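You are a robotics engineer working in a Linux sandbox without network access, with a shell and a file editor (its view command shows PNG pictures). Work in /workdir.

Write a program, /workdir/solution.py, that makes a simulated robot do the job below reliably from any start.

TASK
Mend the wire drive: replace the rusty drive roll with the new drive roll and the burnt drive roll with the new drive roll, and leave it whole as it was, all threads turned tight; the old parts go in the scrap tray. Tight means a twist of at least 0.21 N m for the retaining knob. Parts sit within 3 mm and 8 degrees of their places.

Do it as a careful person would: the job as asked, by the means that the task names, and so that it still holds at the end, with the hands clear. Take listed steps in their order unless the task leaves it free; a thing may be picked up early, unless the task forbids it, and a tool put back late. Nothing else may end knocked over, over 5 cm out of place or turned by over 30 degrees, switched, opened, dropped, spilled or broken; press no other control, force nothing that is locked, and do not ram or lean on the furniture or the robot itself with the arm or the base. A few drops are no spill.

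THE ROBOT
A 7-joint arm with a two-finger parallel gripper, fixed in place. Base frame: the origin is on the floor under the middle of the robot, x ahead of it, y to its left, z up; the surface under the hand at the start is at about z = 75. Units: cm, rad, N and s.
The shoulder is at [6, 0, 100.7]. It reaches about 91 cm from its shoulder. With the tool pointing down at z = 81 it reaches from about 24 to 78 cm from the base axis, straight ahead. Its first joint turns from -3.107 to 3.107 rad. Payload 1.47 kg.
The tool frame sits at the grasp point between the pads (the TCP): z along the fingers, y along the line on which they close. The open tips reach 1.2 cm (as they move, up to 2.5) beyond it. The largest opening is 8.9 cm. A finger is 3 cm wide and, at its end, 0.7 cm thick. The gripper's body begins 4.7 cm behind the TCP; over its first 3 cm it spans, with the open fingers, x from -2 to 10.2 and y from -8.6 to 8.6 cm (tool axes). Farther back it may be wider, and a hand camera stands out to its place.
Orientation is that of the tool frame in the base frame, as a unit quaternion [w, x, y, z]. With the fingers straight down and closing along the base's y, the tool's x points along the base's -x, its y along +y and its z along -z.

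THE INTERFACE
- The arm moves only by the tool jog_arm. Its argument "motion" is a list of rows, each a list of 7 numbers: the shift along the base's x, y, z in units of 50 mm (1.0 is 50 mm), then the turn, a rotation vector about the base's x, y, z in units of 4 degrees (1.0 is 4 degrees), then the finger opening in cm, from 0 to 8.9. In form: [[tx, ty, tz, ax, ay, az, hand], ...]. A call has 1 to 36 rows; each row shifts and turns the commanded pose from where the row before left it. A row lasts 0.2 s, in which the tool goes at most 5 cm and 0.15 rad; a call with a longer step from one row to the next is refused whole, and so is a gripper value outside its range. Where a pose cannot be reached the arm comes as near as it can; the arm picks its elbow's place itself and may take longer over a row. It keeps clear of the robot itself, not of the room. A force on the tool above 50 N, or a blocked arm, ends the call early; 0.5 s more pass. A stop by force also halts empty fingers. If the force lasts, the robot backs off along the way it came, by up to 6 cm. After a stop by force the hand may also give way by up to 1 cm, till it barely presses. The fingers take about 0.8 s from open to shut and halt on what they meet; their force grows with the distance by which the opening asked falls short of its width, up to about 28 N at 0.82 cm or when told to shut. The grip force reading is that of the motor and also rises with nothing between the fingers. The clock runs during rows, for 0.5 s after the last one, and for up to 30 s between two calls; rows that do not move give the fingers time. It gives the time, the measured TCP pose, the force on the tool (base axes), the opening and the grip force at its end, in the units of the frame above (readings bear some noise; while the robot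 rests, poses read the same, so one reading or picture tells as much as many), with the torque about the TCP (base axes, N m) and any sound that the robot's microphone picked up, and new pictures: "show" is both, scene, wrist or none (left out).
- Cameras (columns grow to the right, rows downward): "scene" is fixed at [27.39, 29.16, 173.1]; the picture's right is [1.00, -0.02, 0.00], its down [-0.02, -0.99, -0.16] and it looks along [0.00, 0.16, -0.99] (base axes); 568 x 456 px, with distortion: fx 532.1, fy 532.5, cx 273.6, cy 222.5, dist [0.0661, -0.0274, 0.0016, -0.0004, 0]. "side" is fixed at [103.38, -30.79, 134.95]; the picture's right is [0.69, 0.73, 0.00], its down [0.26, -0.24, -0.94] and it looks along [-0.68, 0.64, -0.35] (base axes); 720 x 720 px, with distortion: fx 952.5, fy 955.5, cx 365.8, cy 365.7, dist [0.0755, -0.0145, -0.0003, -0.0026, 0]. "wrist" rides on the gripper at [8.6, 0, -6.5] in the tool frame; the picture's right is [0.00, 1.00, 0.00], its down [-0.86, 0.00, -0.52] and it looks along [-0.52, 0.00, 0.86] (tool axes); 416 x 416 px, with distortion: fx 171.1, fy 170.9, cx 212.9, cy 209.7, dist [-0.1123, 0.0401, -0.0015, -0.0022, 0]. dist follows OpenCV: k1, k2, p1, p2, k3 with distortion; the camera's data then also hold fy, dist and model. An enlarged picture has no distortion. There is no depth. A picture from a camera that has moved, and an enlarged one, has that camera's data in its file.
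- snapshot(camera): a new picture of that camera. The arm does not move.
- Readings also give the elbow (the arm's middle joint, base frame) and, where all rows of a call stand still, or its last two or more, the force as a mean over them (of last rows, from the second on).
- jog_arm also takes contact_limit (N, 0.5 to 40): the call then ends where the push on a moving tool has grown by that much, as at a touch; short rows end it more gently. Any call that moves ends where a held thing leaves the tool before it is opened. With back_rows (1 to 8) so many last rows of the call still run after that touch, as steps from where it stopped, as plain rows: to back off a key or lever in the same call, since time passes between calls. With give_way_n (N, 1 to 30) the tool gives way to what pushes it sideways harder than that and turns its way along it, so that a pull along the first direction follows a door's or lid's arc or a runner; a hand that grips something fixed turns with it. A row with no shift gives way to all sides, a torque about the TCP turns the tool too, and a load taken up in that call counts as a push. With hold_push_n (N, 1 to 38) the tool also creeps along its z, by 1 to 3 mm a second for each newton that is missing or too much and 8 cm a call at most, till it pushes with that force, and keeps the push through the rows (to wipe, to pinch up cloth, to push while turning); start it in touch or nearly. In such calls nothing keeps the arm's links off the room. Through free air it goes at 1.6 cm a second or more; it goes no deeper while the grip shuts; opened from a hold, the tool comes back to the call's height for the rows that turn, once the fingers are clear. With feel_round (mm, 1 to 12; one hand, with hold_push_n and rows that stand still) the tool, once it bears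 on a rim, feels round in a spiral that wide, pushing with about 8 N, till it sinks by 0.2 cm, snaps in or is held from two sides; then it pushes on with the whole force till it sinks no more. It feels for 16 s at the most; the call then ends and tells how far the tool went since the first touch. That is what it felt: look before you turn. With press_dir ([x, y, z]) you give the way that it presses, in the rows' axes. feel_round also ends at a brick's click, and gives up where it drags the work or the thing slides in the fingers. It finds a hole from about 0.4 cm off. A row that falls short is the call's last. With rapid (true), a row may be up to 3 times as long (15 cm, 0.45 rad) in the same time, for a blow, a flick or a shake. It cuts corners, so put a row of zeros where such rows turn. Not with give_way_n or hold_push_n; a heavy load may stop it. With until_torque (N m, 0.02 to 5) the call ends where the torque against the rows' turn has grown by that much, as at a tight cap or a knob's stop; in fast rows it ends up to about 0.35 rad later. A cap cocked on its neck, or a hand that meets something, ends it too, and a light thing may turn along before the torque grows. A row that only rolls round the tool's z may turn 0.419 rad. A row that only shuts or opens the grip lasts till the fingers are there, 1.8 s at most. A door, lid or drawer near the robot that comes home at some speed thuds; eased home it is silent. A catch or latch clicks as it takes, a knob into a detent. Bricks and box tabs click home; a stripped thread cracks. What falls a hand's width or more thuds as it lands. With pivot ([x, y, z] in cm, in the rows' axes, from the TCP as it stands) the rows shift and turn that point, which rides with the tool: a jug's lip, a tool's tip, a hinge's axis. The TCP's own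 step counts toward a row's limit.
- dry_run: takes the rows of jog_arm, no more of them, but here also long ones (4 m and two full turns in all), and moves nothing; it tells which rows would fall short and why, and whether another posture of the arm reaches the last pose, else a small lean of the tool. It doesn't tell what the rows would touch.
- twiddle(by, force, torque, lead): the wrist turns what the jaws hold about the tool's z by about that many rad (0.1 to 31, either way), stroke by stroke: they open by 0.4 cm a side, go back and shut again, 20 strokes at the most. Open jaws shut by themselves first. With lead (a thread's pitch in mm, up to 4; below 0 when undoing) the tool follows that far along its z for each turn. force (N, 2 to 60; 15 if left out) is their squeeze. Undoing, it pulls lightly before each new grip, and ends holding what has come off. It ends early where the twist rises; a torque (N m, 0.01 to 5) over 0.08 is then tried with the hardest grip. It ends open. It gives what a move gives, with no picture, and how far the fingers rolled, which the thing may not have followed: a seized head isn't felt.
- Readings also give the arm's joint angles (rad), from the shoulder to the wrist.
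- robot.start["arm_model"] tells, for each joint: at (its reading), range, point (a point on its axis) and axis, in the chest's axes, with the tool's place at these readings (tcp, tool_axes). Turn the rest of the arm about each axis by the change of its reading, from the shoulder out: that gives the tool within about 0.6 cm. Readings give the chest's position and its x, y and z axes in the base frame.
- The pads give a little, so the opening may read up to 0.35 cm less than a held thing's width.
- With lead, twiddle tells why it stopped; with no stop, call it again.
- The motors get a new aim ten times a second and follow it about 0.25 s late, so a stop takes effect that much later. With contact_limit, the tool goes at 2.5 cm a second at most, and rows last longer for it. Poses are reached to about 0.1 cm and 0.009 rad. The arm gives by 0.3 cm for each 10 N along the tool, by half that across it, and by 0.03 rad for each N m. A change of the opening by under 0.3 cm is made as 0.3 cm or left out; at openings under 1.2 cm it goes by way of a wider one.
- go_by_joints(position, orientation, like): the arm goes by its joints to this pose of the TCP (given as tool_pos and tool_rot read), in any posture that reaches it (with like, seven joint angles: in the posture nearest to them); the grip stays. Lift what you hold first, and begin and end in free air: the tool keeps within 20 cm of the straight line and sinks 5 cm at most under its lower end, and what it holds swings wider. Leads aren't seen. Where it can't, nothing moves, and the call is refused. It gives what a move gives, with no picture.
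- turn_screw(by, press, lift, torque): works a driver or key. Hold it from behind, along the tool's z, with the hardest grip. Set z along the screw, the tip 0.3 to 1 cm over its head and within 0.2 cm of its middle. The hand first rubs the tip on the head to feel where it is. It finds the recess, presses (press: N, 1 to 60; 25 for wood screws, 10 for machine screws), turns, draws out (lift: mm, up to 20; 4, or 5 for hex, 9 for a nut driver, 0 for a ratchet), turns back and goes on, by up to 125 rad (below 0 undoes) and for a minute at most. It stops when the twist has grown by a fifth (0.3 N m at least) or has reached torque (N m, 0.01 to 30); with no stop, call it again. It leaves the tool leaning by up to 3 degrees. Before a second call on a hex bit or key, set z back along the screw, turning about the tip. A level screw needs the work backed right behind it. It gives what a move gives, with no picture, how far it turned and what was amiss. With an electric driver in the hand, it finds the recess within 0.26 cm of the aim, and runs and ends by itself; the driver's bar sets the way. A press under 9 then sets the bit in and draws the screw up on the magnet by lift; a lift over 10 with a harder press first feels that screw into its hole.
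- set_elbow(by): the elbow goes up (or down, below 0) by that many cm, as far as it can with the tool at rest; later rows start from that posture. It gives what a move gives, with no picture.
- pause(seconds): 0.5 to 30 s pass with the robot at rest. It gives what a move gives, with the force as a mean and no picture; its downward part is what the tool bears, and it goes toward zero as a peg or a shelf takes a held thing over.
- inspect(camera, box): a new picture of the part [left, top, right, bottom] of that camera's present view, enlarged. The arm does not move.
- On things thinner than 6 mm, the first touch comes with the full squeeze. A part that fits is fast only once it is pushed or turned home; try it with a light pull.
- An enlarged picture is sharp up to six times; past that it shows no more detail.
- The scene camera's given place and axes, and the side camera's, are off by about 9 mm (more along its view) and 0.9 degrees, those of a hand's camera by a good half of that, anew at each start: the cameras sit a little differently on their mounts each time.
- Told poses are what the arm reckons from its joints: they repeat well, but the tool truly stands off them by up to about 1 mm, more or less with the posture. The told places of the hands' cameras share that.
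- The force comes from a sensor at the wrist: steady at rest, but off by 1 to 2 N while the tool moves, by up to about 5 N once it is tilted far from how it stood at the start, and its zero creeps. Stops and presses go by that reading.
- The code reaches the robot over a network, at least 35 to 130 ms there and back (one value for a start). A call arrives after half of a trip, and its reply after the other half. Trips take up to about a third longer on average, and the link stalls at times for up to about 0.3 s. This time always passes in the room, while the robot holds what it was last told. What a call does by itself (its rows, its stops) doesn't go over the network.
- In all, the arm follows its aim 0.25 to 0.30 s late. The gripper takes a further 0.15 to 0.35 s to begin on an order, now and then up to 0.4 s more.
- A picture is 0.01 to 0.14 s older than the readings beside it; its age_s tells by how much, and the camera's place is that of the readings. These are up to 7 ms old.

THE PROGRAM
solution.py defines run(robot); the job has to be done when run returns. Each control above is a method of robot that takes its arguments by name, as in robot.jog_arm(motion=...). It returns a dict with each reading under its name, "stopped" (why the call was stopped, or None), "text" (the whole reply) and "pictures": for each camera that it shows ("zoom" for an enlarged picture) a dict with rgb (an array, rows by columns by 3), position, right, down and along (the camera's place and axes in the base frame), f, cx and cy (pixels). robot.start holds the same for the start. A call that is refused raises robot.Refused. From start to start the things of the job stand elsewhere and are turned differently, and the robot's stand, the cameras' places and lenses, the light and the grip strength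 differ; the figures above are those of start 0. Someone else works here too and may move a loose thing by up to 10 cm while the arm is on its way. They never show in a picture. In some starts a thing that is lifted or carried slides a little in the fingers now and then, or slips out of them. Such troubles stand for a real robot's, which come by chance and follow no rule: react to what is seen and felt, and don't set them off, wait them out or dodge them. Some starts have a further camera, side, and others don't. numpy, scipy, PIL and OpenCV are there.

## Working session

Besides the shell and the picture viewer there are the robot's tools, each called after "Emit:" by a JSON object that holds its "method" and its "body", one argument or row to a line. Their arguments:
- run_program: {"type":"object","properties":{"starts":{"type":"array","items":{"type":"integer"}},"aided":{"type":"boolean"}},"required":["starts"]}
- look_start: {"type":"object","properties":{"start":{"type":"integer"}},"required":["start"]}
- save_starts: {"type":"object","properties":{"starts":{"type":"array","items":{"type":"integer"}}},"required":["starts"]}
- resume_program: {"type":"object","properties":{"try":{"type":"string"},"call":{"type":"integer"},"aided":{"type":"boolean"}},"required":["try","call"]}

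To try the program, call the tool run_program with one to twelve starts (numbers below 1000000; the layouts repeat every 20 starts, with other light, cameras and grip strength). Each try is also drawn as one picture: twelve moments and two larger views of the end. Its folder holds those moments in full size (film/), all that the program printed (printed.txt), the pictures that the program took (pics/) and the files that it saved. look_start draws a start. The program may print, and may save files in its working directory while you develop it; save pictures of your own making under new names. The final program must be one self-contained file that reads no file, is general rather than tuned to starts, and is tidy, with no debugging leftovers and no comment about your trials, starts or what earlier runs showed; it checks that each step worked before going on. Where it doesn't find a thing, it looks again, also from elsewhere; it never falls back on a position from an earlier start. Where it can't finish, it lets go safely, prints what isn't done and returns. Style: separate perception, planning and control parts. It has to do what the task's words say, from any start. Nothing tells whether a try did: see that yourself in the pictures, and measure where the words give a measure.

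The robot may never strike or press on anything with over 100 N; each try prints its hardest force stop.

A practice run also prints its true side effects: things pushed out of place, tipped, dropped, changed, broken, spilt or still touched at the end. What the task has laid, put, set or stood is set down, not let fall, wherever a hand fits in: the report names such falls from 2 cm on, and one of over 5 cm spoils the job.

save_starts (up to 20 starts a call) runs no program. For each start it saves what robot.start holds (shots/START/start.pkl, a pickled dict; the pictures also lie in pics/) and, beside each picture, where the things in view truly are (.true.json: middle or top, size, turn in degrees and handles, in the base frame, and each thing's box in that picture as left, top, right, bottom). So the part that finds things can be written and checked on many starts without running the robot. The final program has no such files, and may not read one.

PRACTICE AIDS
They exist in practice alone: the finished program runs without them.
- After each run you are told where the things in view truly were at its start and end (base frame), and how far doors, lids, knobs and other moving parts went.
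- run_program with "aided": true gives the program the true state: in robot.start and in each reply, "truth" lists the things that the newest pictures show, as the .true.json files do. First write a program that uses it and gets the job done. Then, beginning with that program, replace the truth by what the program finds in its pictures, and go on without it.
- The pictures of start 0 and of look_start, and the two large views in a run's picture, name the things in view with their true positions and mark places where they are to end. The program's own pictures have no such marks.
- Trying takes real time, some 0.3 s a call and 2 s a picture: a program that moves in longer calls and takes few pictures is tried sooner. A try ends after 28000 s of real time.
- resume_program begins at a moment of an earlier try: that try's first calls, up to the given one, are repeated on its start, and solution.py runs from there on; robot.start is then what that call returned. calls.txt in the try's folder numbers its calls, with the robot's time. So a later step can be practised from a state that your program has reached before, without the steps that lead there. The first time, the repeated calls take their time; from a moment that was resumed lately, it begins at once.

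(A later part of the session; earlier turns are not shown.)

Emit:
{"method": "run_program", "body": {
  "starts": [0,4,12,8]
}}

```text
start 0: the program ran to its end; ended at 277 s after 57 calls; force stops 0; side effects: none; picture: runs/019_start0/film.png
truly, at the start (base frame, cm): new drive roll middle [11.8, 41.4, 74.7], turned 65.0 degrees; new drive roll middle [11.7, 60.4, 75.7], turned 58.0 degrees; retaining knob middle [22.3, 52.3, 83.6], turned 0.0 degrees; retaining knob middle [30.7, 52.3, 83.6], turned 0.0 degrees; rusty drive roll middle [22.3, 52.3, 81.5], turned 0.0 degrees; burnt drive roll middle [30.7, 52.3, 81.5], turned 0.0 degrees; scrap tray top [44.1, 56.0, 75.4], turned 0.0 degrees; red valve knob middle [0.2, 48.0, 75.9], turned 0.0 degrees; red float middle [3.3, 53.5, 75.9], turned 0.0 degrees; tube cover middle [2.5, 64.0, 80.1], turned 0.0 degrees; hose tail middle [-0.7, 58.0, 77.5], turned 0.0 degrees; flow tube middle [-4.0, 64.8, 79.2], turned 0.0 degrees; flow meter block middle [-15.0, 53.0, 78.3], turned 0.0 degrees; pressure gauge middle [-15.0, 64.5, 77.5], turned 0.0 degrees; wire drive middle [26.5, 56.5, 79.8], turned 0.0 degrees; sintered filter middle [-21.2, 62.0, 75.9], turned 0.0 degrees
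truly, at the end (base frame, cm): new drive roll middle [11.8, 41.4, 74.7], turned 65.0 degrees; new drive roll middle [11.7, 60.4, 75.7], turned 58.0 degrees; retaining knob middle [28.4, 49.0, 81.8], turned -27.0 degrees; retaining knob middle [30.7, 52.3, 83.6], turned 0.0 degrees; rusty drive roll middle [22.3, 52.3, 81.5], turned 0.0 degrees; burnt drive roll middle [30.7, 52.3, 81.5], turned 0.0 degrees; scrap tray top [44.1, 56.0, 75.4], turned 0.0 degrees; wire drive middle [26.5, 56.5, 79.8], turned 0.0 degrees; scrap tray middle [44.1, 56.0, 76.2], turned 0.0 degrees; red float middle [3.3, 53.5, 75.9], turned 0.0 degrees; red valve knob middle [0.2, 48.0, 75.9], turned 0.0 degrees; tube cover middle [2.5, 64.0, 80.1], turned 0.0 degrees; wire drive leaflet middle [28.5, 79.2, 87.3], turned 0.0 degrees; bracket top middle [59.2, 44.5, 76.3], turned 90.0 degrees; hose tail middle [-0.7, 58.0, 77.5], turned 0.0 degrees; bracket web middle [59.2, 59.0, 78.1], turned 90.0 degrees
f): _run(robot)
                                          ~~~~^^^^^^^
  File "solution.py", line 1878, in run
    job.run()
    ~~~~~~~^^
  File "solution.py", line 1690, in run
    self.replace_roll(old, x)
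    ~~~~~~~~~~~~~~~~~^^^^^^^^
  File "solution.py", line 1700, in replace_roll
    self.persist(self.take_off_knob, knob, x)
    ~~~~~~~~~~~~^^^^^^^^^^^^^^^^^^^^^^^^^^^^^
  File "solution.py", line 1980, in _p
    r = _persist(self, step, *a)
  File "solution.py", line 1666, in persist
    return step(*arguments)
  File "solution.py", line 1936, in g
    return f(self, *a, **k)
  File "solution.py", line 1801, in take_off_knob
    self.fetch(knob)
    ~~~~~~~~~~^^^^^^
  File "solution.py", line 1610, in fetch
    self.pick(part)
    ~~~~~~~~~^^^^^^
  File "solution.py", line 1936, in g
    return f(self, *a, **k)
  File "solution.py", line 1591, in pick
    tool = plan_grasp(kind, part.pose, self.bench.floor_z, self.known_obstacles(part),
                      self.surroundings(part), part.failed_grasps)
  File "solution.py", line 1915, in g
    try: r = f(*a, **k)
             ~^^^^^^^^^
  File "solution.py", line 1131, in plan_grasp
    for tool in grasps(kind, part, floor_z):
                ~~~~~~^^^^^^^^^^^^^^^^^^^^^
  File "solution.py", line 1110, in grasps
    for pitch in np.array([0, 12, -12, 24, -24] + [36, -36] * lying) * DEG:
                                                  ~~~~~~~~~~^~~~~~~
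TypeError: can't multiply sequence by non-int of type 'numpy.bool'
 clock 276.9

start 4: the program ran to its end; ended at 448 s after 152 calls; force stops 0; side effects: wd knob on the floor; picture: runs/019_start4/film.png
truly, at the start (base frame, cm): new drive roll middle [11.1, 46.9, 75.7], turned 15.0 degrees; new drive roll middle [14.4, 55.5, 75.7], turned -88.0 degrees; retaining knob middle [27.3, 52.3, 83.6], turned 0.0 degrees; retaining knob middle [35.7, 52.3, 83.6], turned 0.0 degrees; rusty drive roll middle [27.3, 52.3, 81.5], turned 0.0 degrees; burnt drive roll middle [35.7, 52.3, 81.5], turned 0.0 degrees; scrap tray top [49.1, 56.0, 75.4], turned 0.0 degrees; wire drive middle [31.5, 56.5, 79.8], turned 0.0 degrees; red valve knob middle [5.2, 48.0, 75.9], turned 0.0 degrees; red float middle [8.3, 53.5, 75.9], turned 0.0 degrees; hose tail middle [4.3, 58.0, 77.5], turned 0.0 degrees; tube cover middle [7.5, 64.0, 80.1], turned 0.0 degrees
truly, at the end (base frame, cm): new drive roll middle [11.1, 46.9, 75.7], turned 15.0 degrees; new drive roll middle [14.4, 55.5, 75.7], turned -88.0 degrees; retaining knob middle [24.3, 46.1, 1.5], turned 115.0 degrees; retaining knob middle [35.7, 52.3, 83.6], turned 0.0 degrees; rusty drive roll middle [27.3, 52.3, 81.5], turned 0.0 degrees; burnt drive roll middle [35.7, 52.3, 81.5], turned 0.0 degrees; scrap tray top [49.1, 56.0, 75.4], turned 0.0 degrees; red valve knob middle [5.2, 48.0, 75.9], turned 0.0 degrees; red float middle [8.3, 53.5, 75.9], turned 0.0 degrees; hose tail middle [4.3, 58.0, 77.5], turned 0.0 degrees; tube cover middle [7.5, 64.0, 80.1], turned 0.0 degrees; flow meter block middle [-10.0, 53.0, 78.3], turned 0.0 degrees; flow tube middle [1.0, 64.8, 79.2], turned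 0.0 degrees; pressure gauge middle [-10.0, 64.5, 77.5], turned 0.0 degrees; wire drive middle [31.5, 56.5, 79.8], turned 0.0 degrees; sintered filter middle [-16.2, 62.0, 75.9], turned 0.0 degrees
f): _run(robot)
                                          ~~~~^^^^^^^
  File "solution.py", line 1878, in run
    job.run()
    ~~~~~~~^^
  File "solution.py", line 1690, in run
    self.replace_roll(old, x)
    ~~~~~~~~~~~~~~~~~^^^^^^^^
  File "solution.py", line 1700, in replace_roll
    self.persist(self.take_off_knob, knob, x)
    ~~~~~~~~~~~~^^^^^^^^^^^^^^^^^^^^^^^^^^^^^
  File "solution.py", line 1980, in _p
    r = _persist(self, step, *a)
  File "solution.py", line 1666, in persist
    return step(*arguments)
  File "solution.py", line 1936, in g
    return f(self, *a, **k)
  File "solution.py", line 1801, in take_off_knob
    self.fetch(knob)
    ~~~~~~~~~~^^^^^^
  File "solution.py", line 1610, in fetch
    self.pick(part)
    ~~~~~~~~~^^^^^^
  File "solution.py", line 1936, in g
    return f(self, *a, **k)
  File "solution.py", line 1591, in pick
    tool = plan_grasp(kind, part.pose, self.bench.floor_z, self.known_obstacles(part),
                      self.surroundings(part), part.failed_grasps)
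  File "solution.py", line 1915, in g
    try: r = f(*a, **k)
             ~^^^^^^^^^
  File "solution.py", line 1131, in plan_grasp
    for tool in grasps(kind, part, floor_z):
                ~~~~~~^^^^^^^^^^^^^^^^^^^^^
  File "solution.py", line 1110, in grasps
    for pitch in np.array([0, 12, -12, 24, -24] + [36, -36] * lying) * DEG:
                                                  ~~~~~~~~~~^~~~~~~
TypeError: can't multiply sequence by non-int of type 'numpy.bool'
 clock 447.7

start 12: the program ran to its end; ended at 387 s after 112 calls; force stops 0; side effects: wd knob on the floor; picture: runs/019_start12/film.png
truly, at the start (base frame, cm): new drive roll middle [25.7, 31.3, 75.5], turned -52.0 degrees; new drive roll middle [35.9, 37.8, 75.7], turned -119.0 degrees; retaining knob middle [42.1, 24.7, 83.6], turned -45.0 degrees; retaining knob middle [48.1, 18.8, 83.6], turned -45.0 degrees; rusty drive roll middle [42.1, 24.7, 81.5], turned -45.0 degrees; burnt drive roll middle [48.1, 18.8, 81.5], turned -45.0 degrees; scrap tray top [60.2, 11.9, 75.4], turned -45.0 degrees; wire drive middle [48.1, 24.7, 79.8], turned -45.0 degrees; scrap tray middle [60.2, 11.9, 76.2], turned -45.0 degrees; wire drive leaflet middle [65.5, 39.1, 87.3], turned -46.0 degrees; bracket web middle [73.0, 3.4, 78.1], turned 45.0 degrees; bracket top middle [62.7, -6.9, 76.3], turned 45.0 degrees; red float middle [29.6, 39.0, 75.9], turned -45.0 degrees; tube cover middle [36.4, 47.0, 80.1], turned -45.0 degrees; red valve knob middle [23.5, 37.3, 75.9], turned -45.0 degrees; hose tail middle [29.9, 45.0, 77.5], turned -45.0 degrees
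truly, at the end (base frame, cm): new drive roll middle [25.7, 31.3, 75.5], turned -52.0 degrees; new drive roll middle [35.9, 37.8, 75.7], turned -119.0 degrees; retaining knob middle [68.7, -76.5, 1.4], turned -153.0 degrees; retaining knob middle [48.1, 18.8, 83.6], turned -45.0 degrees; rusty drive roll middle [42.1, 24.8, 81.5], turned -45.0 degrees; burnt drive roll middle [48.1, 18.8, 81.5], turned -45.0 degrees; scrap tray top [60.2, 11.9, 75.4], turned -45.0 degrees; wire drive middle [48.1, 24.7, 79.8], turned -45.0 degrees; scrap tray middle [60.2, 11.9, 76.2], turned -45.0 degrees; wire drive leaflet middle [65.5, 39.1, 87.3], turned -46.0 degrees; red float middle [29.6, 39.0, 75.9], turned -45.0 degrees; tube cover middle [36.4, 47.0, 80.1], turned -45.0 degrees; bracket web middle [73.0, 3.4, 78.1], turned 45.0 degrees; bracket top middle [62.7, -6.9, 76.3], turned 45.0 degrees; hose tail middle [29.9, 45.0, 77.5], turned -45.0 degrees; red valve knob middle [23.5, 37.3, 75.9], turned -45.0 degrees
f): _run(robot)
                                          ~~~~^^^^^^^
  File "solution.py", line 1878, in run
    job.run()
    ~~~~~~~^^
  File "solution.py", line 1690, in run
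    self.replace_roll(old, x)
    ~~~~~~~~~~~~~~~~~^^^^^^^^
  File "solution.py", line 1700, in replace_roll
    self.persist(self.take_off_knob, knob, x)
    ~~~~~~~~~~~~^^^^^^^^^^^^^^^^^^^^^^^^^^^^^
  File "solution.py", line 1980, in _p
    r = _persist(self, step, *a)
  File "solution.py", line 1666, in persist
    return step(*arguments)
  File "solution.py", line 1936, in g
    return f(self, *a, **k)
  File "solution.py", line 1801, in take_off_knob
    self.fetch(knob)
    ~~~~~~~~~~^^^^^^
  File "solution.py", line 1610, in fetch
    self.pick(part)
    ~~~~~~~~~^^^^^^
  File "solution.py", line 1936, in g
    return f(self, *a, **k)
  File "solution.py", line 1591, in pick
    tool = plan_grasp(kind, part.pose, self.bench.floor_z, self.known_obstacles(part),
                      self.surroundings(part), part.failed_grasps)
  File "solution.py", line 1915, in g
    try: r = f(*a, **k)
             ~^^^^^^^^^
  File "solution.py", line 1131, in plan_grasp
    for tool in grasps(kind, part, floor_z):
                ~~~~~~^^^^^^^^^^^^^^^^^^^^^
  File "solution.py", line 1110, in grasps
    for pitch in np.array([0, 12, -12, 24, -24] + [36, -36] * lying) * DEG:
                                                  ~~~~~~~~~~^~~~~~~
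TypeError: can't multiply sequence by non-int of type 'numpy.bool'
 clock 386.7

start 8: the program ran to its end; ended at 357 s after 98 calls; force stops 0; side effects: wd knob on the floor; picture: runs/019_start8/film.png
truly, at the start (base frame, cm): new drive roll middle [0.3, 42.9, 75.5], turned 170.0 degrees; new drive roll middle [1.9, 56.3, 75.7], turned -125.0 degrees; retaining knob middle [12.3, 52.3, 83.6], turned 0.0 degrees; retaining knob middle [20.7, 52.3, 83.6], turned 0.0 degrees; rusty drive roll middle [12.3, 52.3, 81.5], turned 0.0 degrees; burnt drive roll middle [20.7, 52.3, 81.5], turned 0.0 degrees; scrap tray top [34.1, 56.0, 75.4], turned 0.0 degrees; wire drive middle [16.5, 56.5, 79.8], turned 0.0 degrees; tube cover middle [-7.5, 64.0, 80.1], turned 0.0 degrees; red float middle [-6.7, 53.5, 75.9], turned 0.0 degrees; wire drive leaflet middle [18.5, 79.2, 87.3], turned 0.0 degrees; scrap tray middle [34.1, 56.0, 76.2], turned 0.0 degrees; red valve knob middle [-9.8, 48.0, 75.9], turned 0.0 degrees; hose tail middle [-10.7, 58.0, 77.5], turned 0.0 degrees; flow tube middle [-14.0, 64.8, 79.2], turned 0.0 degrees
truly, at the end (base frame, cm): new drive roll middle [0.3, 42.9, 75.5], turned 170.0 degrees; new drive roll middle [1.9, 56.3, 75.7], turned -125.0 degrees; retaining knob middle [39.5, 50.0, 1.5], turned 51.0 degrees; retaining knob middle [20.7, 52.3, 83.6], turned 0.0 degrees; rusty drive roll middle [12.3, 52.3, 81.5], turned 0.0 degrees; burnt drive roll middle [20.7, 52.3, 81.5], turned 0.0 degrees; scrap tray top [34.1, 56.0, 75.4], turned 0.0 degrees; wire drive middle [16.5, 56.5, 79.8], turned 0.0 degrees; tube cover middle [-7.5, 64.0, 80.1], turned 0.0 degrees; red float middle [-6.7, 53.5, 75.9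], turned 0.0 degrees; hose tail middle [-10.7, 58.0, 77.5], turned 0.0 degrees; wire drive leaflet middle [18.5, 79.2, 87.3], turned 0.0 degrees; red valve knob middle [-9.8, 48.0, 75.9], turned 0.0 degrees; scrap tray middle [34.1, 56.0, 76.2], turned 0.0 degrees; flow tube middle [-14.0, 64.8, 79.2], turned 0.0 degrees; flow meter block middle [-25.0, 53.0, 78.3], turned 0.0 degrees
f): _run(robot)
                                          ~~~~^^^^^^^
  File "solution.py", line 1878, in run
    job.run()
    ~~~~~~~^^
  File "solution.py", line 1690, in run
    self.replace_roll(old, x)
    ~~~~~~~~~~~~~~~~~^^^^^^^^
  File "solution.py", line 1700, in replace_roll
    self.persist(self.take_off_knob, knob, x)
    ~~~~~~~~~~~~^^^^^^^^^^^^^^^^^^^^^^^^^^^^^
  File "solution.py", line 1980, in _p
    r = _persist(self, step, *a)
  File "solution.py", line 1666, in persist
    return step(*arguments)
  File "solution.py", line 1936, in g
    return f(self, *a, **k)
  File "solution.py", line 1801, in take_off_knob
    self.fetch(knob)
    ~~~~~~~~~~^^^^^^
  File "solution.py", line 1610, in fetch
    self.pick(part)
    ~~~~~~~~~^^^^^^
  File "solution.py", line 1936, in g
    return f(self, *a, **k)
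  File "solution.py", line 1591, in pick
    tool = plan_grasp(kind, part.pose, self.bench.floor_z, self.known_obstacles(part),
                      self.surroundings(part), part.failed_grasps)
  File "solution.py", line 1915, in g
    try: r = f(*a, **k)
             ~^^^^^^^^^
  File "solution.py", line 1131, in plan_grasp
    for tool in grasps(kind, part, floor_z):
                ~~~~~~^^^^^^^^^^^^^^^^^^^^^
  File "solution.py", line 1110, in grasps
    for pitch in np.array([0, 12, -12, 24, -24] + [36, -36] * lying) * DEG:
                                                  ~~~~~~~~~~^~~~~~~
TypeError: can't multiply sequence by non-int of type 'numpy.bool'
 clock 357.2
```

```bash
cd /workdir && for s in 0 4 12 8; do echo == $s; grep -A400 "DROP" runs/019_start$s/log.txt | grep "dropping\|spot_changes\|fit_fallen\|fit_standing" | cut -c1-150; done; echo; grep -h fit_held runs/017*/log.txt | awk '{gsub(/\[/,""); printf "%s ", $6} NR%12==0 {print ""}' | head -14
```

```text
== 0
dropping retaining knob [2.90 -1.92 5.72 y-56.3 t0.3]
 267.4    spot_changes v18 (v9) (28.6,47.3) (21.1,50.8) 0.1s
 276.9    fit_fallen v23 [29.21 50.18 82.11 y-47.6 t75.9] 0.77 12.9s
== 4
dropping retaining knob [2.03 -1.93 5.81 y-71.6 t0.3]
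 270.8    spot_changes v18 (v9) (37.3,49.1) (26.0,50.6) 0.1s
 280.4    fit_fallen v23 [34.64 51.33 81.35 y-5.6 t20.6] 0.30 12.9s
 303.0    fit_fallen v28 [25.70 53.17 79.62 y0.8 t41.6] 0.29 13.1s
 319.2    spot_changes v29 (v10)  0.1s
 323.5    spot_changes v30 (v8) (28.5,52.1) 0.1s
 333.5    fit_fallen v35 [27.58 53.22 82.94 y44.9 t14.0] 0.31 13.2s
 348.8    fit_standing v37 [31.92 51.23 80.08 y0.6 t4.6] 0.28 0.1s
 348.8    fit_standing v38 [27.91 44.62 80.14 y1.2 t9.5] 0.10 0.1s
 348.8    fit_standing v39 [36.12 55.22 75.16 y1.2 t12.5] 0.18 0.1s
 348.8    fit_standing v40 [30.82 54.45 75.11 y2.7 t7.3] 0.12 0.1s
 351.4    spot_changes v41 (v9) (37.3,49.3) (26.0,50.5) 0.1s
 361.1    fit_fallen v46 [35.23 51.92 83.51 y-58.8 t17.4] 0.27 12.7s
 383.4    fit_fallen v51 [25.72 53.17 79.59 y0.3 t40.8] 0.28 12.7s
 399.3    spot_changes v52 (v10)  0.1s
 403.5    spot_changes v53 (v8) (28.5,52.0) 0.1s
 413.5    fit_fallen v58 [26.06 52.74 79.12 y3.2 t10.1] 0.30 13.2s
 429.9    fit_standing v60 [17.39 72.75 74.79 y-0.3 t2.7] 0.18 0.1s
 429.9    fit_standing v61 [17.62 72.40 79.84 y3.5 t11.0] 0.20 0.1s
 429.9    fit_standing v62 [15.20 67.35 74.72 y3.1 t9.4] 0.20 0.1s
 429.9    fit_standing v63 [14.98 69.39 80.34 y-0.5 t15.3] 0.07 0.1s
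 432.1    fit_standing v65 [22.33 60.19 74.95 y-0.1 t2.8] 0.18 0.1s
 432.1    fit_standing v66 [14.90 67.10 75.05 y0.0 t1.1] 0.17 0.1s
 432.1    fit_standing v67 [15.94 67.22 80.01 y0.4 t7.2] 0.12 0.1s
 432.1    fit_standing v68 [11.19 60.04 80.58 y-0.9 t5.6] 0.13 0.1s
 438.1    fit_standing v71 [5.87 47.91 74.66 y5.1 t16.0] 0.53 0.1s
== 12
dropping retaining knob [-1.66 -0.75 6.35 y-124.6 t0.6]
 255.5    spot_changes v18 (v9) (36.8,19.6) (42.8,20.0) (40.1,24.5) 0.1s
 265.1    fit_fallen v23 [44.28 20.29 78.63 y2.8 t16.2] 0.24 12.7s
 287.1    fit_fallen v28 [42.10 25.25 79.56 y-0.3 t6.6] 0.31 13.0s
 309.9    fit_fallen v33 [39.21 18.65 82.05 y43.3 t6.1] 0.24 13.0s
 325.4    spot_changes v34 (v8) (43.4,21.1) (27.5,30.0) 0.1s
 336.0    fit_fallen v39 [42.05 26.07 79.68 y-2.3 t14.7] 0.30 12.8s
 359.4    fit_fallen v44 [25.95 31.80 73.94 y-2.7 t21.8] 0.30 12.6s
 376.3    spot_changes v45 (v10) (61.5,10.8) (44.5,12.0) (48.1,25.1) 0.2s
 386.7    fit_fallen v50 [50.38 21.16 79.41 y3.1 t6.0] 0.70 12.8s
== 8
dropping retaining knob [-0.96 -0.93 6.16 y-120.4 t0.4]
 257.8    spot_changes v18 (v9) (5.9,40.2) (18.4,40.2) (30.5,40.9) (26.5,41.5) (16.5,44.7) (12.7,44.9) (30.5,46.2) (11.4,50.7) (2.5,51.2) (9.2,56.4) (
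 267.5    fit_fallen v23 [13.00 52.24 79.88 y0.5 t18.3] 0.29 13.0s
 290.2    fit_fallen v28 [16.59 45.85 81.33 y45.3 t11.8] 0.22 13.0s
 312.5    fit_fallen v33 [13.25 48.35 80.47 y-162.9 t26.5] 0.20 12.7s
 335.0    fit_fallen v38 [20.65 55.89 82.20 y-50.5 t11.4] 0.31 12.6s
 357.2    fit_fallen v43 [12.25 55.81 79.28 y-3.9 t2.3] 0.70 12.8s

3.50 2.75 3.05 3.08 3.14 3.18 3.47 2.78 3.23 3.25 3.24 3.22 
3.45 2.75 3.17 3.18 2.79 2.77 3.28 3.29 3.47 2.69 2.74 2.75 
3.22 3.23 3.51 2.74 2.69 2.72 3.25 3.25 3.38 2.75 3.04 3.06 
2.76 2.77 3.12 3.15 3.57 2.79 2.92 2.88 3.28 3.29 3.48 3.21 
2.94 2.97 2.79 2.75 3.32 3.32 3.59 2.81 2.77 2.76 3.27 3.28 
3.53 2.78 2.97 3.02 2.83 2.83 3.32 3.33 3.49 2.71 2.70 2.68 
3.26 3.26 3.36 2.73 2.83 2.78 3.33 3.31 3.65 2.75 2.76 2.77 
3.35 3.30 3.47 3.14 3.03 2.95 2.72 2.73 3.22 3.30 3.13 2.79 
2.80 2.75 3.40 3.39 3.46 2.73 2.84 2.81 3.20 3.24 3.61 2.74 
2.82 2.79 3.23 3.28 3.73 2.73 2.70 2.71 3.24 3.27 3.43 2.70 
2.76 2.75 3.28 3.29 3.39 2.76 2.75 2.78 3.22 3.23 3.37 2.77 
2.86 2.89 3.26 3.27 3.43 2.76 2.71 2.71 3.27 3.25 3.37 2.78 
2.81 2.84 3.16 3.11 3.42 
```

```bash
cd /workdir && ls && cat build.sh && wc -l src/* && cat src/a_geometry.py src/b_models.py
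```

```text
build.sh
dev
pics
runs
shots
solution.py
src
src_v17
start0
#!/bin/bash
cd /workdir
cat src/[a-z]*.py > solution.py
[ "$1" = final ] || cat dev/hook.py >> solution.py
python3 -c "import ast;ast.parse(open('/workdir/solution.py').read())" && wc -l solution.py
  201 src/a_geometry.py
  212 src/b_models.py
  175 src/c_fit.py
  338 src/d_find.py
  278 src/e_plan.py
  141 src/f_control.py
  539 src/g_job.py
 1884 total
"""Replace both rolls of a wire drive and screw the retaining knobs tight again.

Lengths are in cm and angles in rad. The parts of the file are: geometry, the models of the
things and of the hand, perception, planning, control, and the job that strings them together.
"""
import cv2
import numpy as np
from scipy import ndimage
from scipy.spatial import cKDTree
from scipy.spatial.transform import Rotation

# ----------------------------------------------------------------------------------------------
# Geometry
# ----------------------------------------------------------------------------------------------

UP = np.array([0.0, 0.0, 1.0])
DEG = np.pi / 180


def wrap(angle, period=2 * np.pi):
    return (angle + period / 2) % period - period / 2


def unit(vector):
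    return vector / (np.linalg.norm(vector, axis=-1, keepdims=True) + 1e-12)


def heading(yaw):
    return np.array([np.cos(yaw), np.sin(yaw), 0.0])


def turn(rotvec):
    return Rotation.from_rotvec(rotvec).as_matrix()


def rotvec_of(matrix):
    return Rotation.from_matrix(matrix).as_rotvec()


def angle_between(first, second):
    """The angle of the rotation from one pose's axes to another's."""
    return np.linalg.norm(rotvec_of(second.R @ first.R.T))


def swing(source, target):
    """The shortest rotation that takes one direction to another."""
    axis = np.cross(source, target)
    return turn(unit(axis) * np.arctan2(np.linalg.norm(axis), np.dot(source, target)))


class Pose:
    """A rigid transform: axes R (as columns) and origin p."""

    def __init__(self, p=(0, 0, 0), R=None):
        self.p = np.array(p, float)
        self.R = np.eye(3) if R is None else np.array(R, float)

    @staticmethod
    def level(p, yaw=0.0):
        return Pose(p, turn(UP * yaw))

    @staticmethod
    def hanging(p, yaw):
        """A tool pose with the fingers straight down and the camera towards yaw."""
        return Pose(p, turn(UP * yaw) @ np.diag([1.0, -1.0, -1.0]))

    def __matmul__(self, other):
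        return Pose(self(other.p), self.R @ other.R)

    def __call__(self, points):
        return np.asarray(points, float) @ self.R.T + self.p

    def inverse(self):
        return Pose(-self.R.T @ self.p, self.R.T)

    def shifted(self, shift):
        return Pose(self.p + shift, self.R)

    def nudged(self, step):
        """Moved by a shift and a rotation vector, both in its own axes."""
        return self @ Pose(step[:3], turn(step[3:]))

    @property
    def axis(self):
        return self.R[:, 2]

    @property
    def tilt(self):
        """The angle between the z axis and the plumb line."""
        return np.arccos(min(1.0, abs(self.axis[2])))

    @property
    def yaw(self):
        """The heading of the x axis once the z axis has been swung plumb."""
        x = swing(self.axis, UP * (1 if self.axis[2] >= 0 else -1)) @ self.R[:, 0]
        return np.arctan2(x[1], x[0])


def directions(count):
    """Unit vectors spread evenly over the sphere."""
    z = 1 - (2 * np.arange(count) + 1) / count
    a = np.arange(count) * np.pi * (3 - np.sqrt(5))
    return np.c_[np.sqrt(1 - z * z) * np.cos(a), np.sqrt(1 - z * z) * np.sin(a), z]


class Outline:
    """Points along a thing's edges, with their tangents.

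    The thing lies to the left of the tangent, seen from above; shade is 1 where it is lighter
    than what is beside it, -1 where it is darker and 0 where either may be.
    """

    def __init__(self, points, tangents, shade=0):
        self.points = np.asarray(points, float)
        self.tangents = unit(np.asarray(tangents, float))
        self.shade = np.zeros(len(self.points)) + shade

    def __add__(self, other):
        return Outline(np.vstack([self.points, other.points]),
                       np.vstack([self.tangents, other.tangents]),
                       np.concatenate([self.shade, other.shade]))

    def __len__(self):
        return len(self.points)

    def only(self, keep):
        return Outline(self.points[keep], self.tangents[keep], self.shade[keep])


def circle(centre, radius, count, shade=0):
    a = np.arange(count) * 2 * np.pi / count
    rim = np.c_[np.cos(a), np.sin(a), 0 * a]
    return Outline(np.asarray(centre) + radius * rim, np.cross(UP, rim), shade)


def polygon(corners, spacing, shade=0, margin=0.0):
    corners = np.asarray(corners, float)
    points, tangents = [], []
    for a, b in zip(corners, np.roll(corners, -1, 0)):
        length = np.linalg.norm(b - a)
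        count = max(1, round((length - 2 * margin) / spacing))
        along = margin + (np.arange(count) + 0.5) / count * (length - 2 * margin)
        points += [a + (b - a) * s / length for s in along]
        tangents += [b - a] * count
    return Outline(points, tangents, shade)


def rectangle(x, y, z):
    return [(x[0], y[0], z), (x[1], y[0], z), (x[1], y[1], z), (x[0], y[1], z)]


class Box:
    """A solid between limits in x, y and z."""

    def __init__(self, x, y, z):
        limits = np.sort(np.array([x, y, z], float))
        self.centre, self.half = limits.mean(1), np.diff(limits)[:, 0] / 2
        self.top = limits[2, 1]

    def cover(self, spacing):
        """Points over the top face."""
        x, y = [np.linspace(c - h, c + h, int(2 * h / spacing) + 2)
                for c, h in zip(self.centre[:2], self.half)]
        return np.array([(a, b, self.top) for a in x for b in y])

    def distance(self, points):
        over = np.abs(points - self.centre) - self.half
        return np.linalg.norm(np.maximum(over, 0), axis=-1) + np.minimum(over.max(-1), 0)


class Cylinder:
    """A solid whose axis runs along z."""

    def __init__(self, centre, radius, z):
        self.centre, self.radius, self.z = np.array(centre[:2], float), radius, z
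        self.top = z[1]

    def cover(self, spacing):
        """Points over the top face."""
        return np.vstack([circle((*self.centre, self.top), r, int(7 * r / spacing) + 1).points
                          for r in np.arange(self.radius, 0, -spacing)])

    def distance(self, points):
        out = np.linalg.norm(points[..., :2] - self.centre, axis=-1) - self.radius
        over = np.maximum(self.z[0] - points[..., 2], points[..., 2] - self.z[1])
        return (np.hypot(np.maximum(out, 0), np.maximum(over, 0))
                + np.minimum(np.maximum(out, over), 0))


def distance_to(solids, points):
    return np.min([solid.distance(points) for solid in solids], axis=0)


def hidden_by(solids, points, eye, margin=0.0):
    """Which points cannot be seen from the eye for these solids."""
    steps = np.r_[0.2:4:0.25, 4:20:0.6]
    ray = eye - points
    steps = np.minimum(steps, np.linalg.norm(ray, axis=1)[:, None] - 2.5)
    samples = points[:, None] + unit(ray)[:, None] * steps[..., None]
    return (distance_to(solids, samples) < np.minimum(margin, steps * 0.2 - 0.06)).any(1)


# ----------------------------------------------------------------------------------------------
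# Models: the hand, the wire drive, its loose parts and the tray
# ----------------------------------------------------------------------------------------------

SURFACE_Z = 75.0
FULL_OPENING = 8.9
MOUNT_SPREAD = np.r_[[0.6] * 3, [0.6 * DEG] * 3]


def tip_reach(opening):
    """How far the fingertips stand beyond the TCP."""
    return np.interp(opening, [0, 3, 4, 5, 6, FULL_OPENING], [2.55, 2.5, 2.43, 2.3, 2.12, 1.25])


def gripper_solids(opening, back=-30.0):
    """The gripper in the tool frame, each piece drawn out backwards as it sweeps on its way in."""
    tip, half = tip_reach(opening), opening / 2
    solids = [Box((-2.1, 2.1), (-5.2, 5.2), (back, -4.7)),
              Box((-3.4, 3.4), (-5.2, 5.2), (back, -10.0)),
              Box((-5.4, 0.0), (-1.8, 1.8), (back, -8.0))]
    for s in (-1, 1):
        solids += [Box((-1.5, 1.5), (s * half, s * (half + 0.7)), (back, tip)),
                   Box((-1.0, 1.0), (s * half, s * (half + 1.5)), (back, tip - 1.1)),
                   Box((-1.3, 1.3), (s * half, s * (half + 3.2)), (back, tip - 4.2)),
                   Box((-0.8, 0.8), (s * half, s * min(8.6, half + 5.2)), (back, tip - 5.6))]
    return solids


def hand_solids(opening):
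    return gripper_solids(opening) + [Box((6.8, 10.3), (-1.8, 1.8), (-30, -4.7)),
                                      Box((2.0, 8.0), (-0.8, 0.8), (-30, -7.5))]


class Kind:
    """A turned part made of drums. Its frame has its origin in the bottom face and z along its axis.

    It is held by its first drum, with the fingertips tip_height over the bottom face and its axis
    grip_shift towards the camera. It counts as seen when the share sure of its outline lies on a
    picture's edges. Rims are circles, given by their radius, height and number of points.
    """

    def __init__(self, name, drums, tip_height, grip_shift, sure, rough_rims, fine_rims, all_rims,
                 bore=None):
        self.name, self.tip_height, self.grip_shift, self.sure = name, tip_height, grip_shift, sure
        self.solids = [Cylinder((0, 0), radius, z) for radius, z in drums]
        self.radius, (waist, self.height) = drums[0]
        self.width, self.grip_height = 2 * self.radius, (waist + self.height) / 2
        self.rough_rims, self.fine_rims, self.all_rims = rough_rims, fine_rims, all_rims
        self.rim_points = np.vstack([circle((0, 0, z), radius, 24).points
                                     for radius, ends in drums for z in ends])
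        self.bore = []
        if bore:
            a = (np.arange(6) + 0.5) * np.pi / 3
            corners = np.c_[np.cos(a), np.sin(a), 0 * a] * bore / np.cos(np.pi / 6)
            self.bore = [polygon(corners + UP * z, 0.1, margin=0.1) for z in (self.height, 0)]

    def visible(self, rims, more, eye):
        first, *others = [circle((0, 0, z), radius, count) for radius, z, count in rims] + more
        outline = sum(others, first)
        return outline.only(~hidden_by(self.solids, outline.points, eye))

    def contour(self, eye):
        """The edges that are seen from whichever side the eye is on."""
        flanks, distance = [], np.linalg.norm(eye[:2])
        for drum in self.solids:
            if distance > 2 * drum.radius:
                z = np.arange(drum.z[0] + 0.1, drum.z[1], 0.12)[:, None]
                for side in (-1, 1):
                    a = np.arctan2(eye[1], eye[0]) + side * np.arccos(drum.radius / distance)
                    flanks.append(Outline(drum.radius * heading(a) + z * UP, 0 * z + UP))
        return self.visible(self.all_rims, self.bore + flanks, eye)

    def from_above(self, rims, eye):
        if unit(eye - self.height * UP)[2] < 0.25:
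            return self.contour(eye)
        return self.visible(rims, self.bore[:1], eye)

    def rough(self, eye):
        return self.from_above(self.rough_rims, eye)

    def fine(self, eye):
        return self.from_above(self.fine_rims, eye)

    def face(self, eye):
        return self.from_above(self.fine_rims[:1], eye)

    def cover(self, pose):
        return pose(np.vstack([solid.cover(0.4) for solid in self.solids] + [self.rim_points]))

    def middle(self, pose):
        return pose(self.height / 2 * UP)

    def grip_point(self, pose):
        return pose(self.grip_height * UP)

    def facing(self, pose, direction):
        """The same pose, told with the axis towards a direction if the part's ends are alike."""
        if self.bore and pose.axis @ direction < 0:
            return pose @ Pose(self.height * UP, turn([np.pi, 0, 0]))
        return pose

    def bottom(self, pose):
        """The height of the part's lowest point."""
        return pose(self.rim_points)[:, 2].min()


ROLL = Kind("drive roll", drums=[(2.0, (0, 1.4))], bore=0.98,
            tip_height=0.3, grip_shift=0.4, sure=0.6,
            rough_rims=[(1.97, 1.38, 60)],
            fine_rims=[(1.945, 1.4, 72), (2.0, 1.345, 36)],
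            all_rims=[(1.97, 1.38, 60), (1.97, 0.02, 60), (2.0, 0.575, 20), (2.0, 0.825, 20)])
KNOB = Kind("retaining knob", drums=[(1.5, (1.4, 2.8)), (0.9, (0.4, 1.4)), (1.35, (0, 0.4))],
            tip_height=0.7, grip_shift=0.0, sure=0.45,
            rough_rims=[(1.46, 2.78, 60), (1.47, 1.4, 30), (1.35, 0.0, 30)],
            fine_rims=[(1.44, 2.8, 60), (1.485, 2.755, 60), (1.475, 1.4, 60), (1.31, 0.4, 30),
                       (1.35, 0.02, 60)],
            all_rims=[(1.47, 2.78, 48), (1.475, 1.41, 48), (1.34, 0.39, 44), (1.34, 0.01, 44)])

# The drive's frame lies midway between the two shafts at the height of the gears' top faces,
# with x along the wire and y towards the pressure rollers.
SHAFT_X = 4.2
DECK_Z = -0.8
FOOT_Z = -5.8
STUD_TOP = 2.7
THREAD_START = 2.15
THREAD_PITCH_MM = 1.25
THREAD_TURN = 40.0
TIGHT_TWIST = 0.21
HEX_STEP = np.pi / 3
DECK_MIDDLE, DECK_HALF = np.array([0.0, 1.2]), np.array([10.0, 6.5])
DECK_CORNER = np.array([8.0, -3.4])
FREE_BEHIND = 17.0
TRAY_SIZE = np.array([8.8, 16.0])
TRAY_WALL = 0.6
TRAY_FLOOR, TRAY_RIM = 0.4, 2.5


def gear(centre, teeth, root, tip):
    corners = (np.arange(teeth)[:, None] - 0.38 + [-0.395, -0.145, 0.145, 0.395]).ravel()
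    a, r = corners * 2 * np.pi / teeth, np.tile([root, tip, tip, root], teeth)
    outline = polygon(np.c_[r * np.cos(a), r * np.sin(a), 0 * a] + centre, 1.0, shade=1)
    return outline.only(np.arange(len(outline)) % 2 == 0)


def drive_solids():
    solids = [Box((-10, 10), (-5.3, 7.7), (FOOT_Z, DECK_Z)),
              Box((2.3, 6.7), (7.7, 13.7), (FOOT_Z, -1.1)),
              Box((-8.5, 8.5), (3.0, 6.2), (DECK_Z, -0.2)),
              Cylinder((0, -1.2), 1.75, (DECK_Z, 0))]
    for x in (-8.6, 0, 8.6):
        solids += [Box((x - 0.8, x + 0.8), (1.75, 2.9), (DECK_Z, 1.2)),
                   Box((x - 1.3, x + 1.3), (1.7, 2.3), (0.4, 1.0))]
    for s in (-1, 1):
        solids += [Cylinder((s * SHAFT_X, 0), 2.7, (DECK_Z, 0)),
                   Cylinder((s * SHAFT_X, 3.63), 1.5, (0, 1.4)),
                   Cylinder((s * 8.0, 5.45), 0.97, (1.6, 3.9))]
    return solids


def shaft_solids(x, count=2):
    """A shaft with so many parts on it: first its roll, then its knob."""
    parts = [Cylinder((x, 0), ROLL.radius, (0, ROLL.height)),
             Cylinder((x, 0), KNOB.radius + 0.07, (ROLL.height, ROLL.height + KNOB.height))]
    return [Cylinder((x, 0), 1.1, (0, ROLL.height)),
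            Cylinder((x, 0), 0.4, (ROLL.height, STUD_TOP))] + parts[:count]


class DriveShape:
    """The edges of the drive that are there whatever is on its shafts."""

    def __init__(self):
        plain = polygon(rectangle((-9.94, 9.94), (-5.24, 7.65), -1.0), 1.0, -1, margin=0.8)
        self.teeth = gear((0, -1.2, 0), 21, 1.55, 1.75)
        for s in (-1, 1):
            plate = rectangle(sorted([s * 0.83, s * 8.46]), (3.04, 6.17), -0.2)
            plain += (polygon(plate, 0.4, 1, margin=0.3)
                      + circle((s * SHAFT_X, 3.63, 1.5), 0.5, 20, -1)
                      + circle((s * SHAFT_X, 3.63, 1.4), 1.46, 20, 1)
                      + circle((s * 8.0, 5.45, 3.9), 0.88, 12))
            self.teeth += gear((s * SHAFT_X, 0, 0), 33, 2.5, 2.7)
        self.plain = plain
        self.blockers = [solid for solid in drive_solids() if solid.top > 0.5]
        self.blockers += shaft_solids(-SHAFT_X) + shaft_solids(SHAFT_X)

    def visible(self, outline, eye):
        return outline.only(~hidden_by(self.blockers, outline.points + 0.1 * UP, eye, 0.1))

    def rough(self, eye):
        return self.visible(self.plain, eye)

    def fine(self, eye):
        return self.visible(self.plain + self.teeth, eye)

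    def gears(self, eye):
        return self.visible(self.teeth, eye)

    @staticmethod
    def picture(x, y):
        """Roughly how light the drive and what is round it look from above."""
        side = np.abs(x)
        light = np.where((side < 10) & (y > -5.3) & (y < 7.7), 0.25, 0.6)
        light[(side > 0.8) & (side < 8.5) & (y > 3) & (y < 6.2)] = 0.85
        for (cx, cy), radius, value in [((0, -1.2), 1.7, 0.6), ((SHAFT_X, 0), 2.6, 0.6),
                                        ((SHAFT_X, 0), 2.0, 0.25), ((SHAFT_X, 3.6), 1.5, 0.8),
                                        ((SHAFT_X, 3.6), 0.5, 0.3), ((8.0, 5.45), 0.9, 0.4)]:
            light[np.hypot(side - cx, y - cy) < radius] = value
        return light


DRIVE = DriveShape()
```

```bash
cd /workdir && cat src/c_fit.py
```

```text
# ----------------------------------------------------------------------------------------------
# Perception: pictures and the fitting of outlines to them
# ----------------------------------------------------------------------------------------------

def told_pose(picture):
    axes = np.c_[picture["right"], picture["down"], picture["along"]]
    return Pose(picture["position"], Rotation.from_matrix(axes).as_matrix())


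class Lens:
    def __init__(self, picture):
        self.f = np.array([picture["f"], picture.get("fy", picture["f"])], float)
        self.centre = np.array([picture["cx"], picture["cy"]], float)
        self.dist = picture.get("dist")
        self.size = np.array(picture["rgb"].shape[1::-1])

    def project(self, local):
        """The pixels of points given in the camera's axes."""
        xy = np.clip(local[..., :2] / np.maximum(local[..., 2:], 0.5), -2.5, 2.5)
        if self.dist is not None:
            k1, k2, p1, p2, k3 = self.dist
            x, y = xy[..., 0], xy[..., 1]
            r2 = x * x + y * y
            gain = 1 + r2 * (k1 + r2 * (k2 + r2 * k3))
            xy = np.stack([x * gain + 2 * p1 * x * y + p2 * (r2 + 2 * x * x),
                           y * gain + p1 * (r2 + 2 * y * y) + 2 * p2 * x * y], -1)
        return xy * self.f + self.centre

    def shows(self, pixels, border=2):
        return ((pixels >= border) & (pixels <= self.size - 1 - border)).all(-1)


class View:
    """A picture with its camera; hand holds the tool's pose and the solids that ride on it."""

    def __init__(self, picture, mount=None, hand=None):
        self.rgb = picture["rgb"].astype(np.float32)
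        self.lens = Lens(picture)
        self.told = told_pose(picture)
        self.camera = self.told @ (mount or Pose())
        self.hand = hand
        self.smooth = cv2.GaussianBlur(np.sqrt(self.rgb + 20) * 20, (0, 0), 0.8)

    def project(self, points):
        return self.lens.project(self.camera.inverse()(points))

    def sample(self, pixels, image=None):
        pixels = pixels.astype(np.float32)
        return cv2.remap(self.smooth if image is None else image, pixels[..., 0], pixels[..., 1],
                         cv2.INTER_LINEAR, borderMode=cv2.BORDER_REPLICATE)

    def sees(self, points):
        seen = self.lens.shows(self.project(points))
        if self.hand:
            tool, solids = self.hand
            back = tool.inverse()
            seen &= ~hidden_by(solids, back(points), back(self.camera.p), 0.15)
        return seen


class Edges:
    """An outline as one view shows it, and the picture's edges that go with it."""

    def __init__(self, view, shape, pose):
        outline = shape(pose.inverse()(view.camera.p))
        outline = outline.only(view.sees(pose(outline.points)))
        local = (view.camera.inverse() @ pose)(outline.points)
        self.view, self.points, self.shade = view, outline.points, outline.shade
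        self.pixels = view.lens.project(local)
        along = unit(view.project(pose(outline.points + 0.02 * outline.tangents)) - self.pixels)
        self.along, self.normals = along, along[:, ::-1] * [1, -1]
        self.scale = view.lens.f[0] / np.maximum(local[:, 2], 1)
        self.targets = self.strength = None

    def contrast(self, change):
        """How well changes of colour across the edges suit the outline."""
        size = np.linalg.norm(change, axis=-1) / np.sqrt(3)
        shade = self.shade.reshape((-1,) + (1,) * (size.ndim - 1))
        return np.where(shade * change.mean(-1) < 0, 0, size)

    def match(self, reach):
        """Find the edge within reach of each point, along its normal."""
        width = np.maximum(reach * self.scale, 1.5)[:, None]
        steps = np.arange(-np.ceil(width.max()) - 1.5, np.ceil(width.max()) + 1.6, 0.5)
        line = self.pixels[:, None] + self.normals[:, None] * steps[:, None]
        colour = sum(self.view.sample(line + s * self.along[:, None]) for s in (-1, 0, 1)) / 3
        slope, steps = self.contrast(colour[:, 2:] - colour[:, :-2]), steps[1:-1]
        before, here, after = slope[:, :-2], slope[:, 1:-1], slope[:, 2:]
        steps = steps[1:-1]
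        peak = (here >= before) & (here > after) & (np.abs(steps) <= width)
        best = np.argmax(peak * np.sqrt(here) * np.exp(-(steps / width) ** 2), axis=1)
        at = np.arange(len(best)), best
        between = (before[at] - after[at]) / np.minimum(
            2 * (before[at] - 2 * here[at] + after[at]), -1e-6)
        offset = steps[best] + 0.5 * np.clip(between, -0.5, 0.5)
        self.targets = self.pixels + self.normals * offset[:, None]
        self.strength = here[at] * peak[at]
        return self

    def shift_scores(self, reach, step):
        """How well the whole outline fits at each shift across the picture; shifts are in cm."""
        scale = np.median(self.scale)
        step = max(step, 1 / scale)
        span = np.arange(-np.ceil(reach / step), np.ceil(reach / step) + 1) * step
        shifts = np.stack(np.meshgrid(span, span), -1).reshape(-1, 2)
        at = self.pixels[:, None] + shifts * self.scale[:, None, None]
        across = self.normals[:, None] * 1.5 * step * scale
        change = self.view.sample(at + across) - self.view.sample(at - across)
        return shifts, np.sqrt(np.minimum(self.contrast(change), 60)).mean(0)

    def best_shift(self, reach):
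        """The sideways shift of the whole outline, in the base frame, that fits the best."""
        shifts, scores = self.shift_scores(reach, 0.05)
        return self.view.camera.R[:, :2] @ shifts[scores.argmax()]

    def errors(self, pose):
        """The distances from the matched edges in cm, and their derivatives."""
        relative = self.view.camera.inverse() @ pose
        local = relative(self.points)
        error = ((self.view.lens.project(local) - self.targets) * self.normals).sum(1) / self.scale
        push = np.c_[self.normals, -(self.normals * local[:, :2]).sum(1) / local[:, 2]]
        own = push @ relative.R
        return error, np.c_[own, np.cross(self.points, own), -push, -np.cross(local, push)]


EDGE_NOISE = 0.04
FAINT_EDGE = 2.5


def adjust(matches, pose, prior, spread, tolerance, mount=None):
    """Move a pose, and the camera's mount if one is given, onto matched edges."""
    free = 6 if mount is None else 12
    stiffness = 1 / np.r_[spread, MOUNT_SPREAD][:free] ** 2
    for _ in range(4):
        offset = prior.inverse() @ pose
        drift = np.r_[offset.p, rotvec_of(offset.R)]
        if mount is not None:
            drift = np.r_[drift, mount.p, rotvec_of(mount.R)]
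            for edges in matches:
                edges.view.camera = edges.view.told @ mount
        normal, pull = np.diag(stiffness), -stiffness * drift
        for edges in matches:
            error, slopes = edges.errors(pose)
            weight = (edges.strength ** 2 / (edges.strength ** 2 + 4 * FAINT_EDGE ** 2)
                      / (1 + (error / np.maximum(tolerance, 0.3 / edges.scale)) ** 2)
                      / EDGE_NOISE ** 2)
            normal += slopes[:, :free].T * weight @ slopes[:, :free]
            pull -= slopes[:, :free].T @ (weight * error)
        step = np.linalg.solve(normal, pull)
        pose = pose.nudged(step[:6])
        if mount is not None:
            mount = mount.nudged(step[6:])
    return pose, mount


def match_all(views, shape, pose, reach):
    found = [Edges(view, shape, pose) for view in views]
    return [edges.match(reach) for edges in found if len(edges.points) >= 8]


def support(views, shape, pose, within=0.04):
    """The share of an outline's points that lie on an edge in the pictures."""
    hits = [(np.abs(edges.errors(pose)[0]) < np.maximum(within, 0.6 / edges.scale))
            & (edges.strength > FAINT_EDGE) for edges in match_all(views, shape, pose, 3 * within)]
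    return float(np.concatenate(hits).mean()) if hits else 0.0


def fit(views, shape, pose, spread, reaches, prior=None):
    """The pose near a guess at which an outline lies on the edges of the pictures."""
    prior = prior or pose
    for reach in reaches:
        pose, _ = adjust(match_all(views, shape, pose, reach), pose, prior, spread, reach / 4)
    return pose
```

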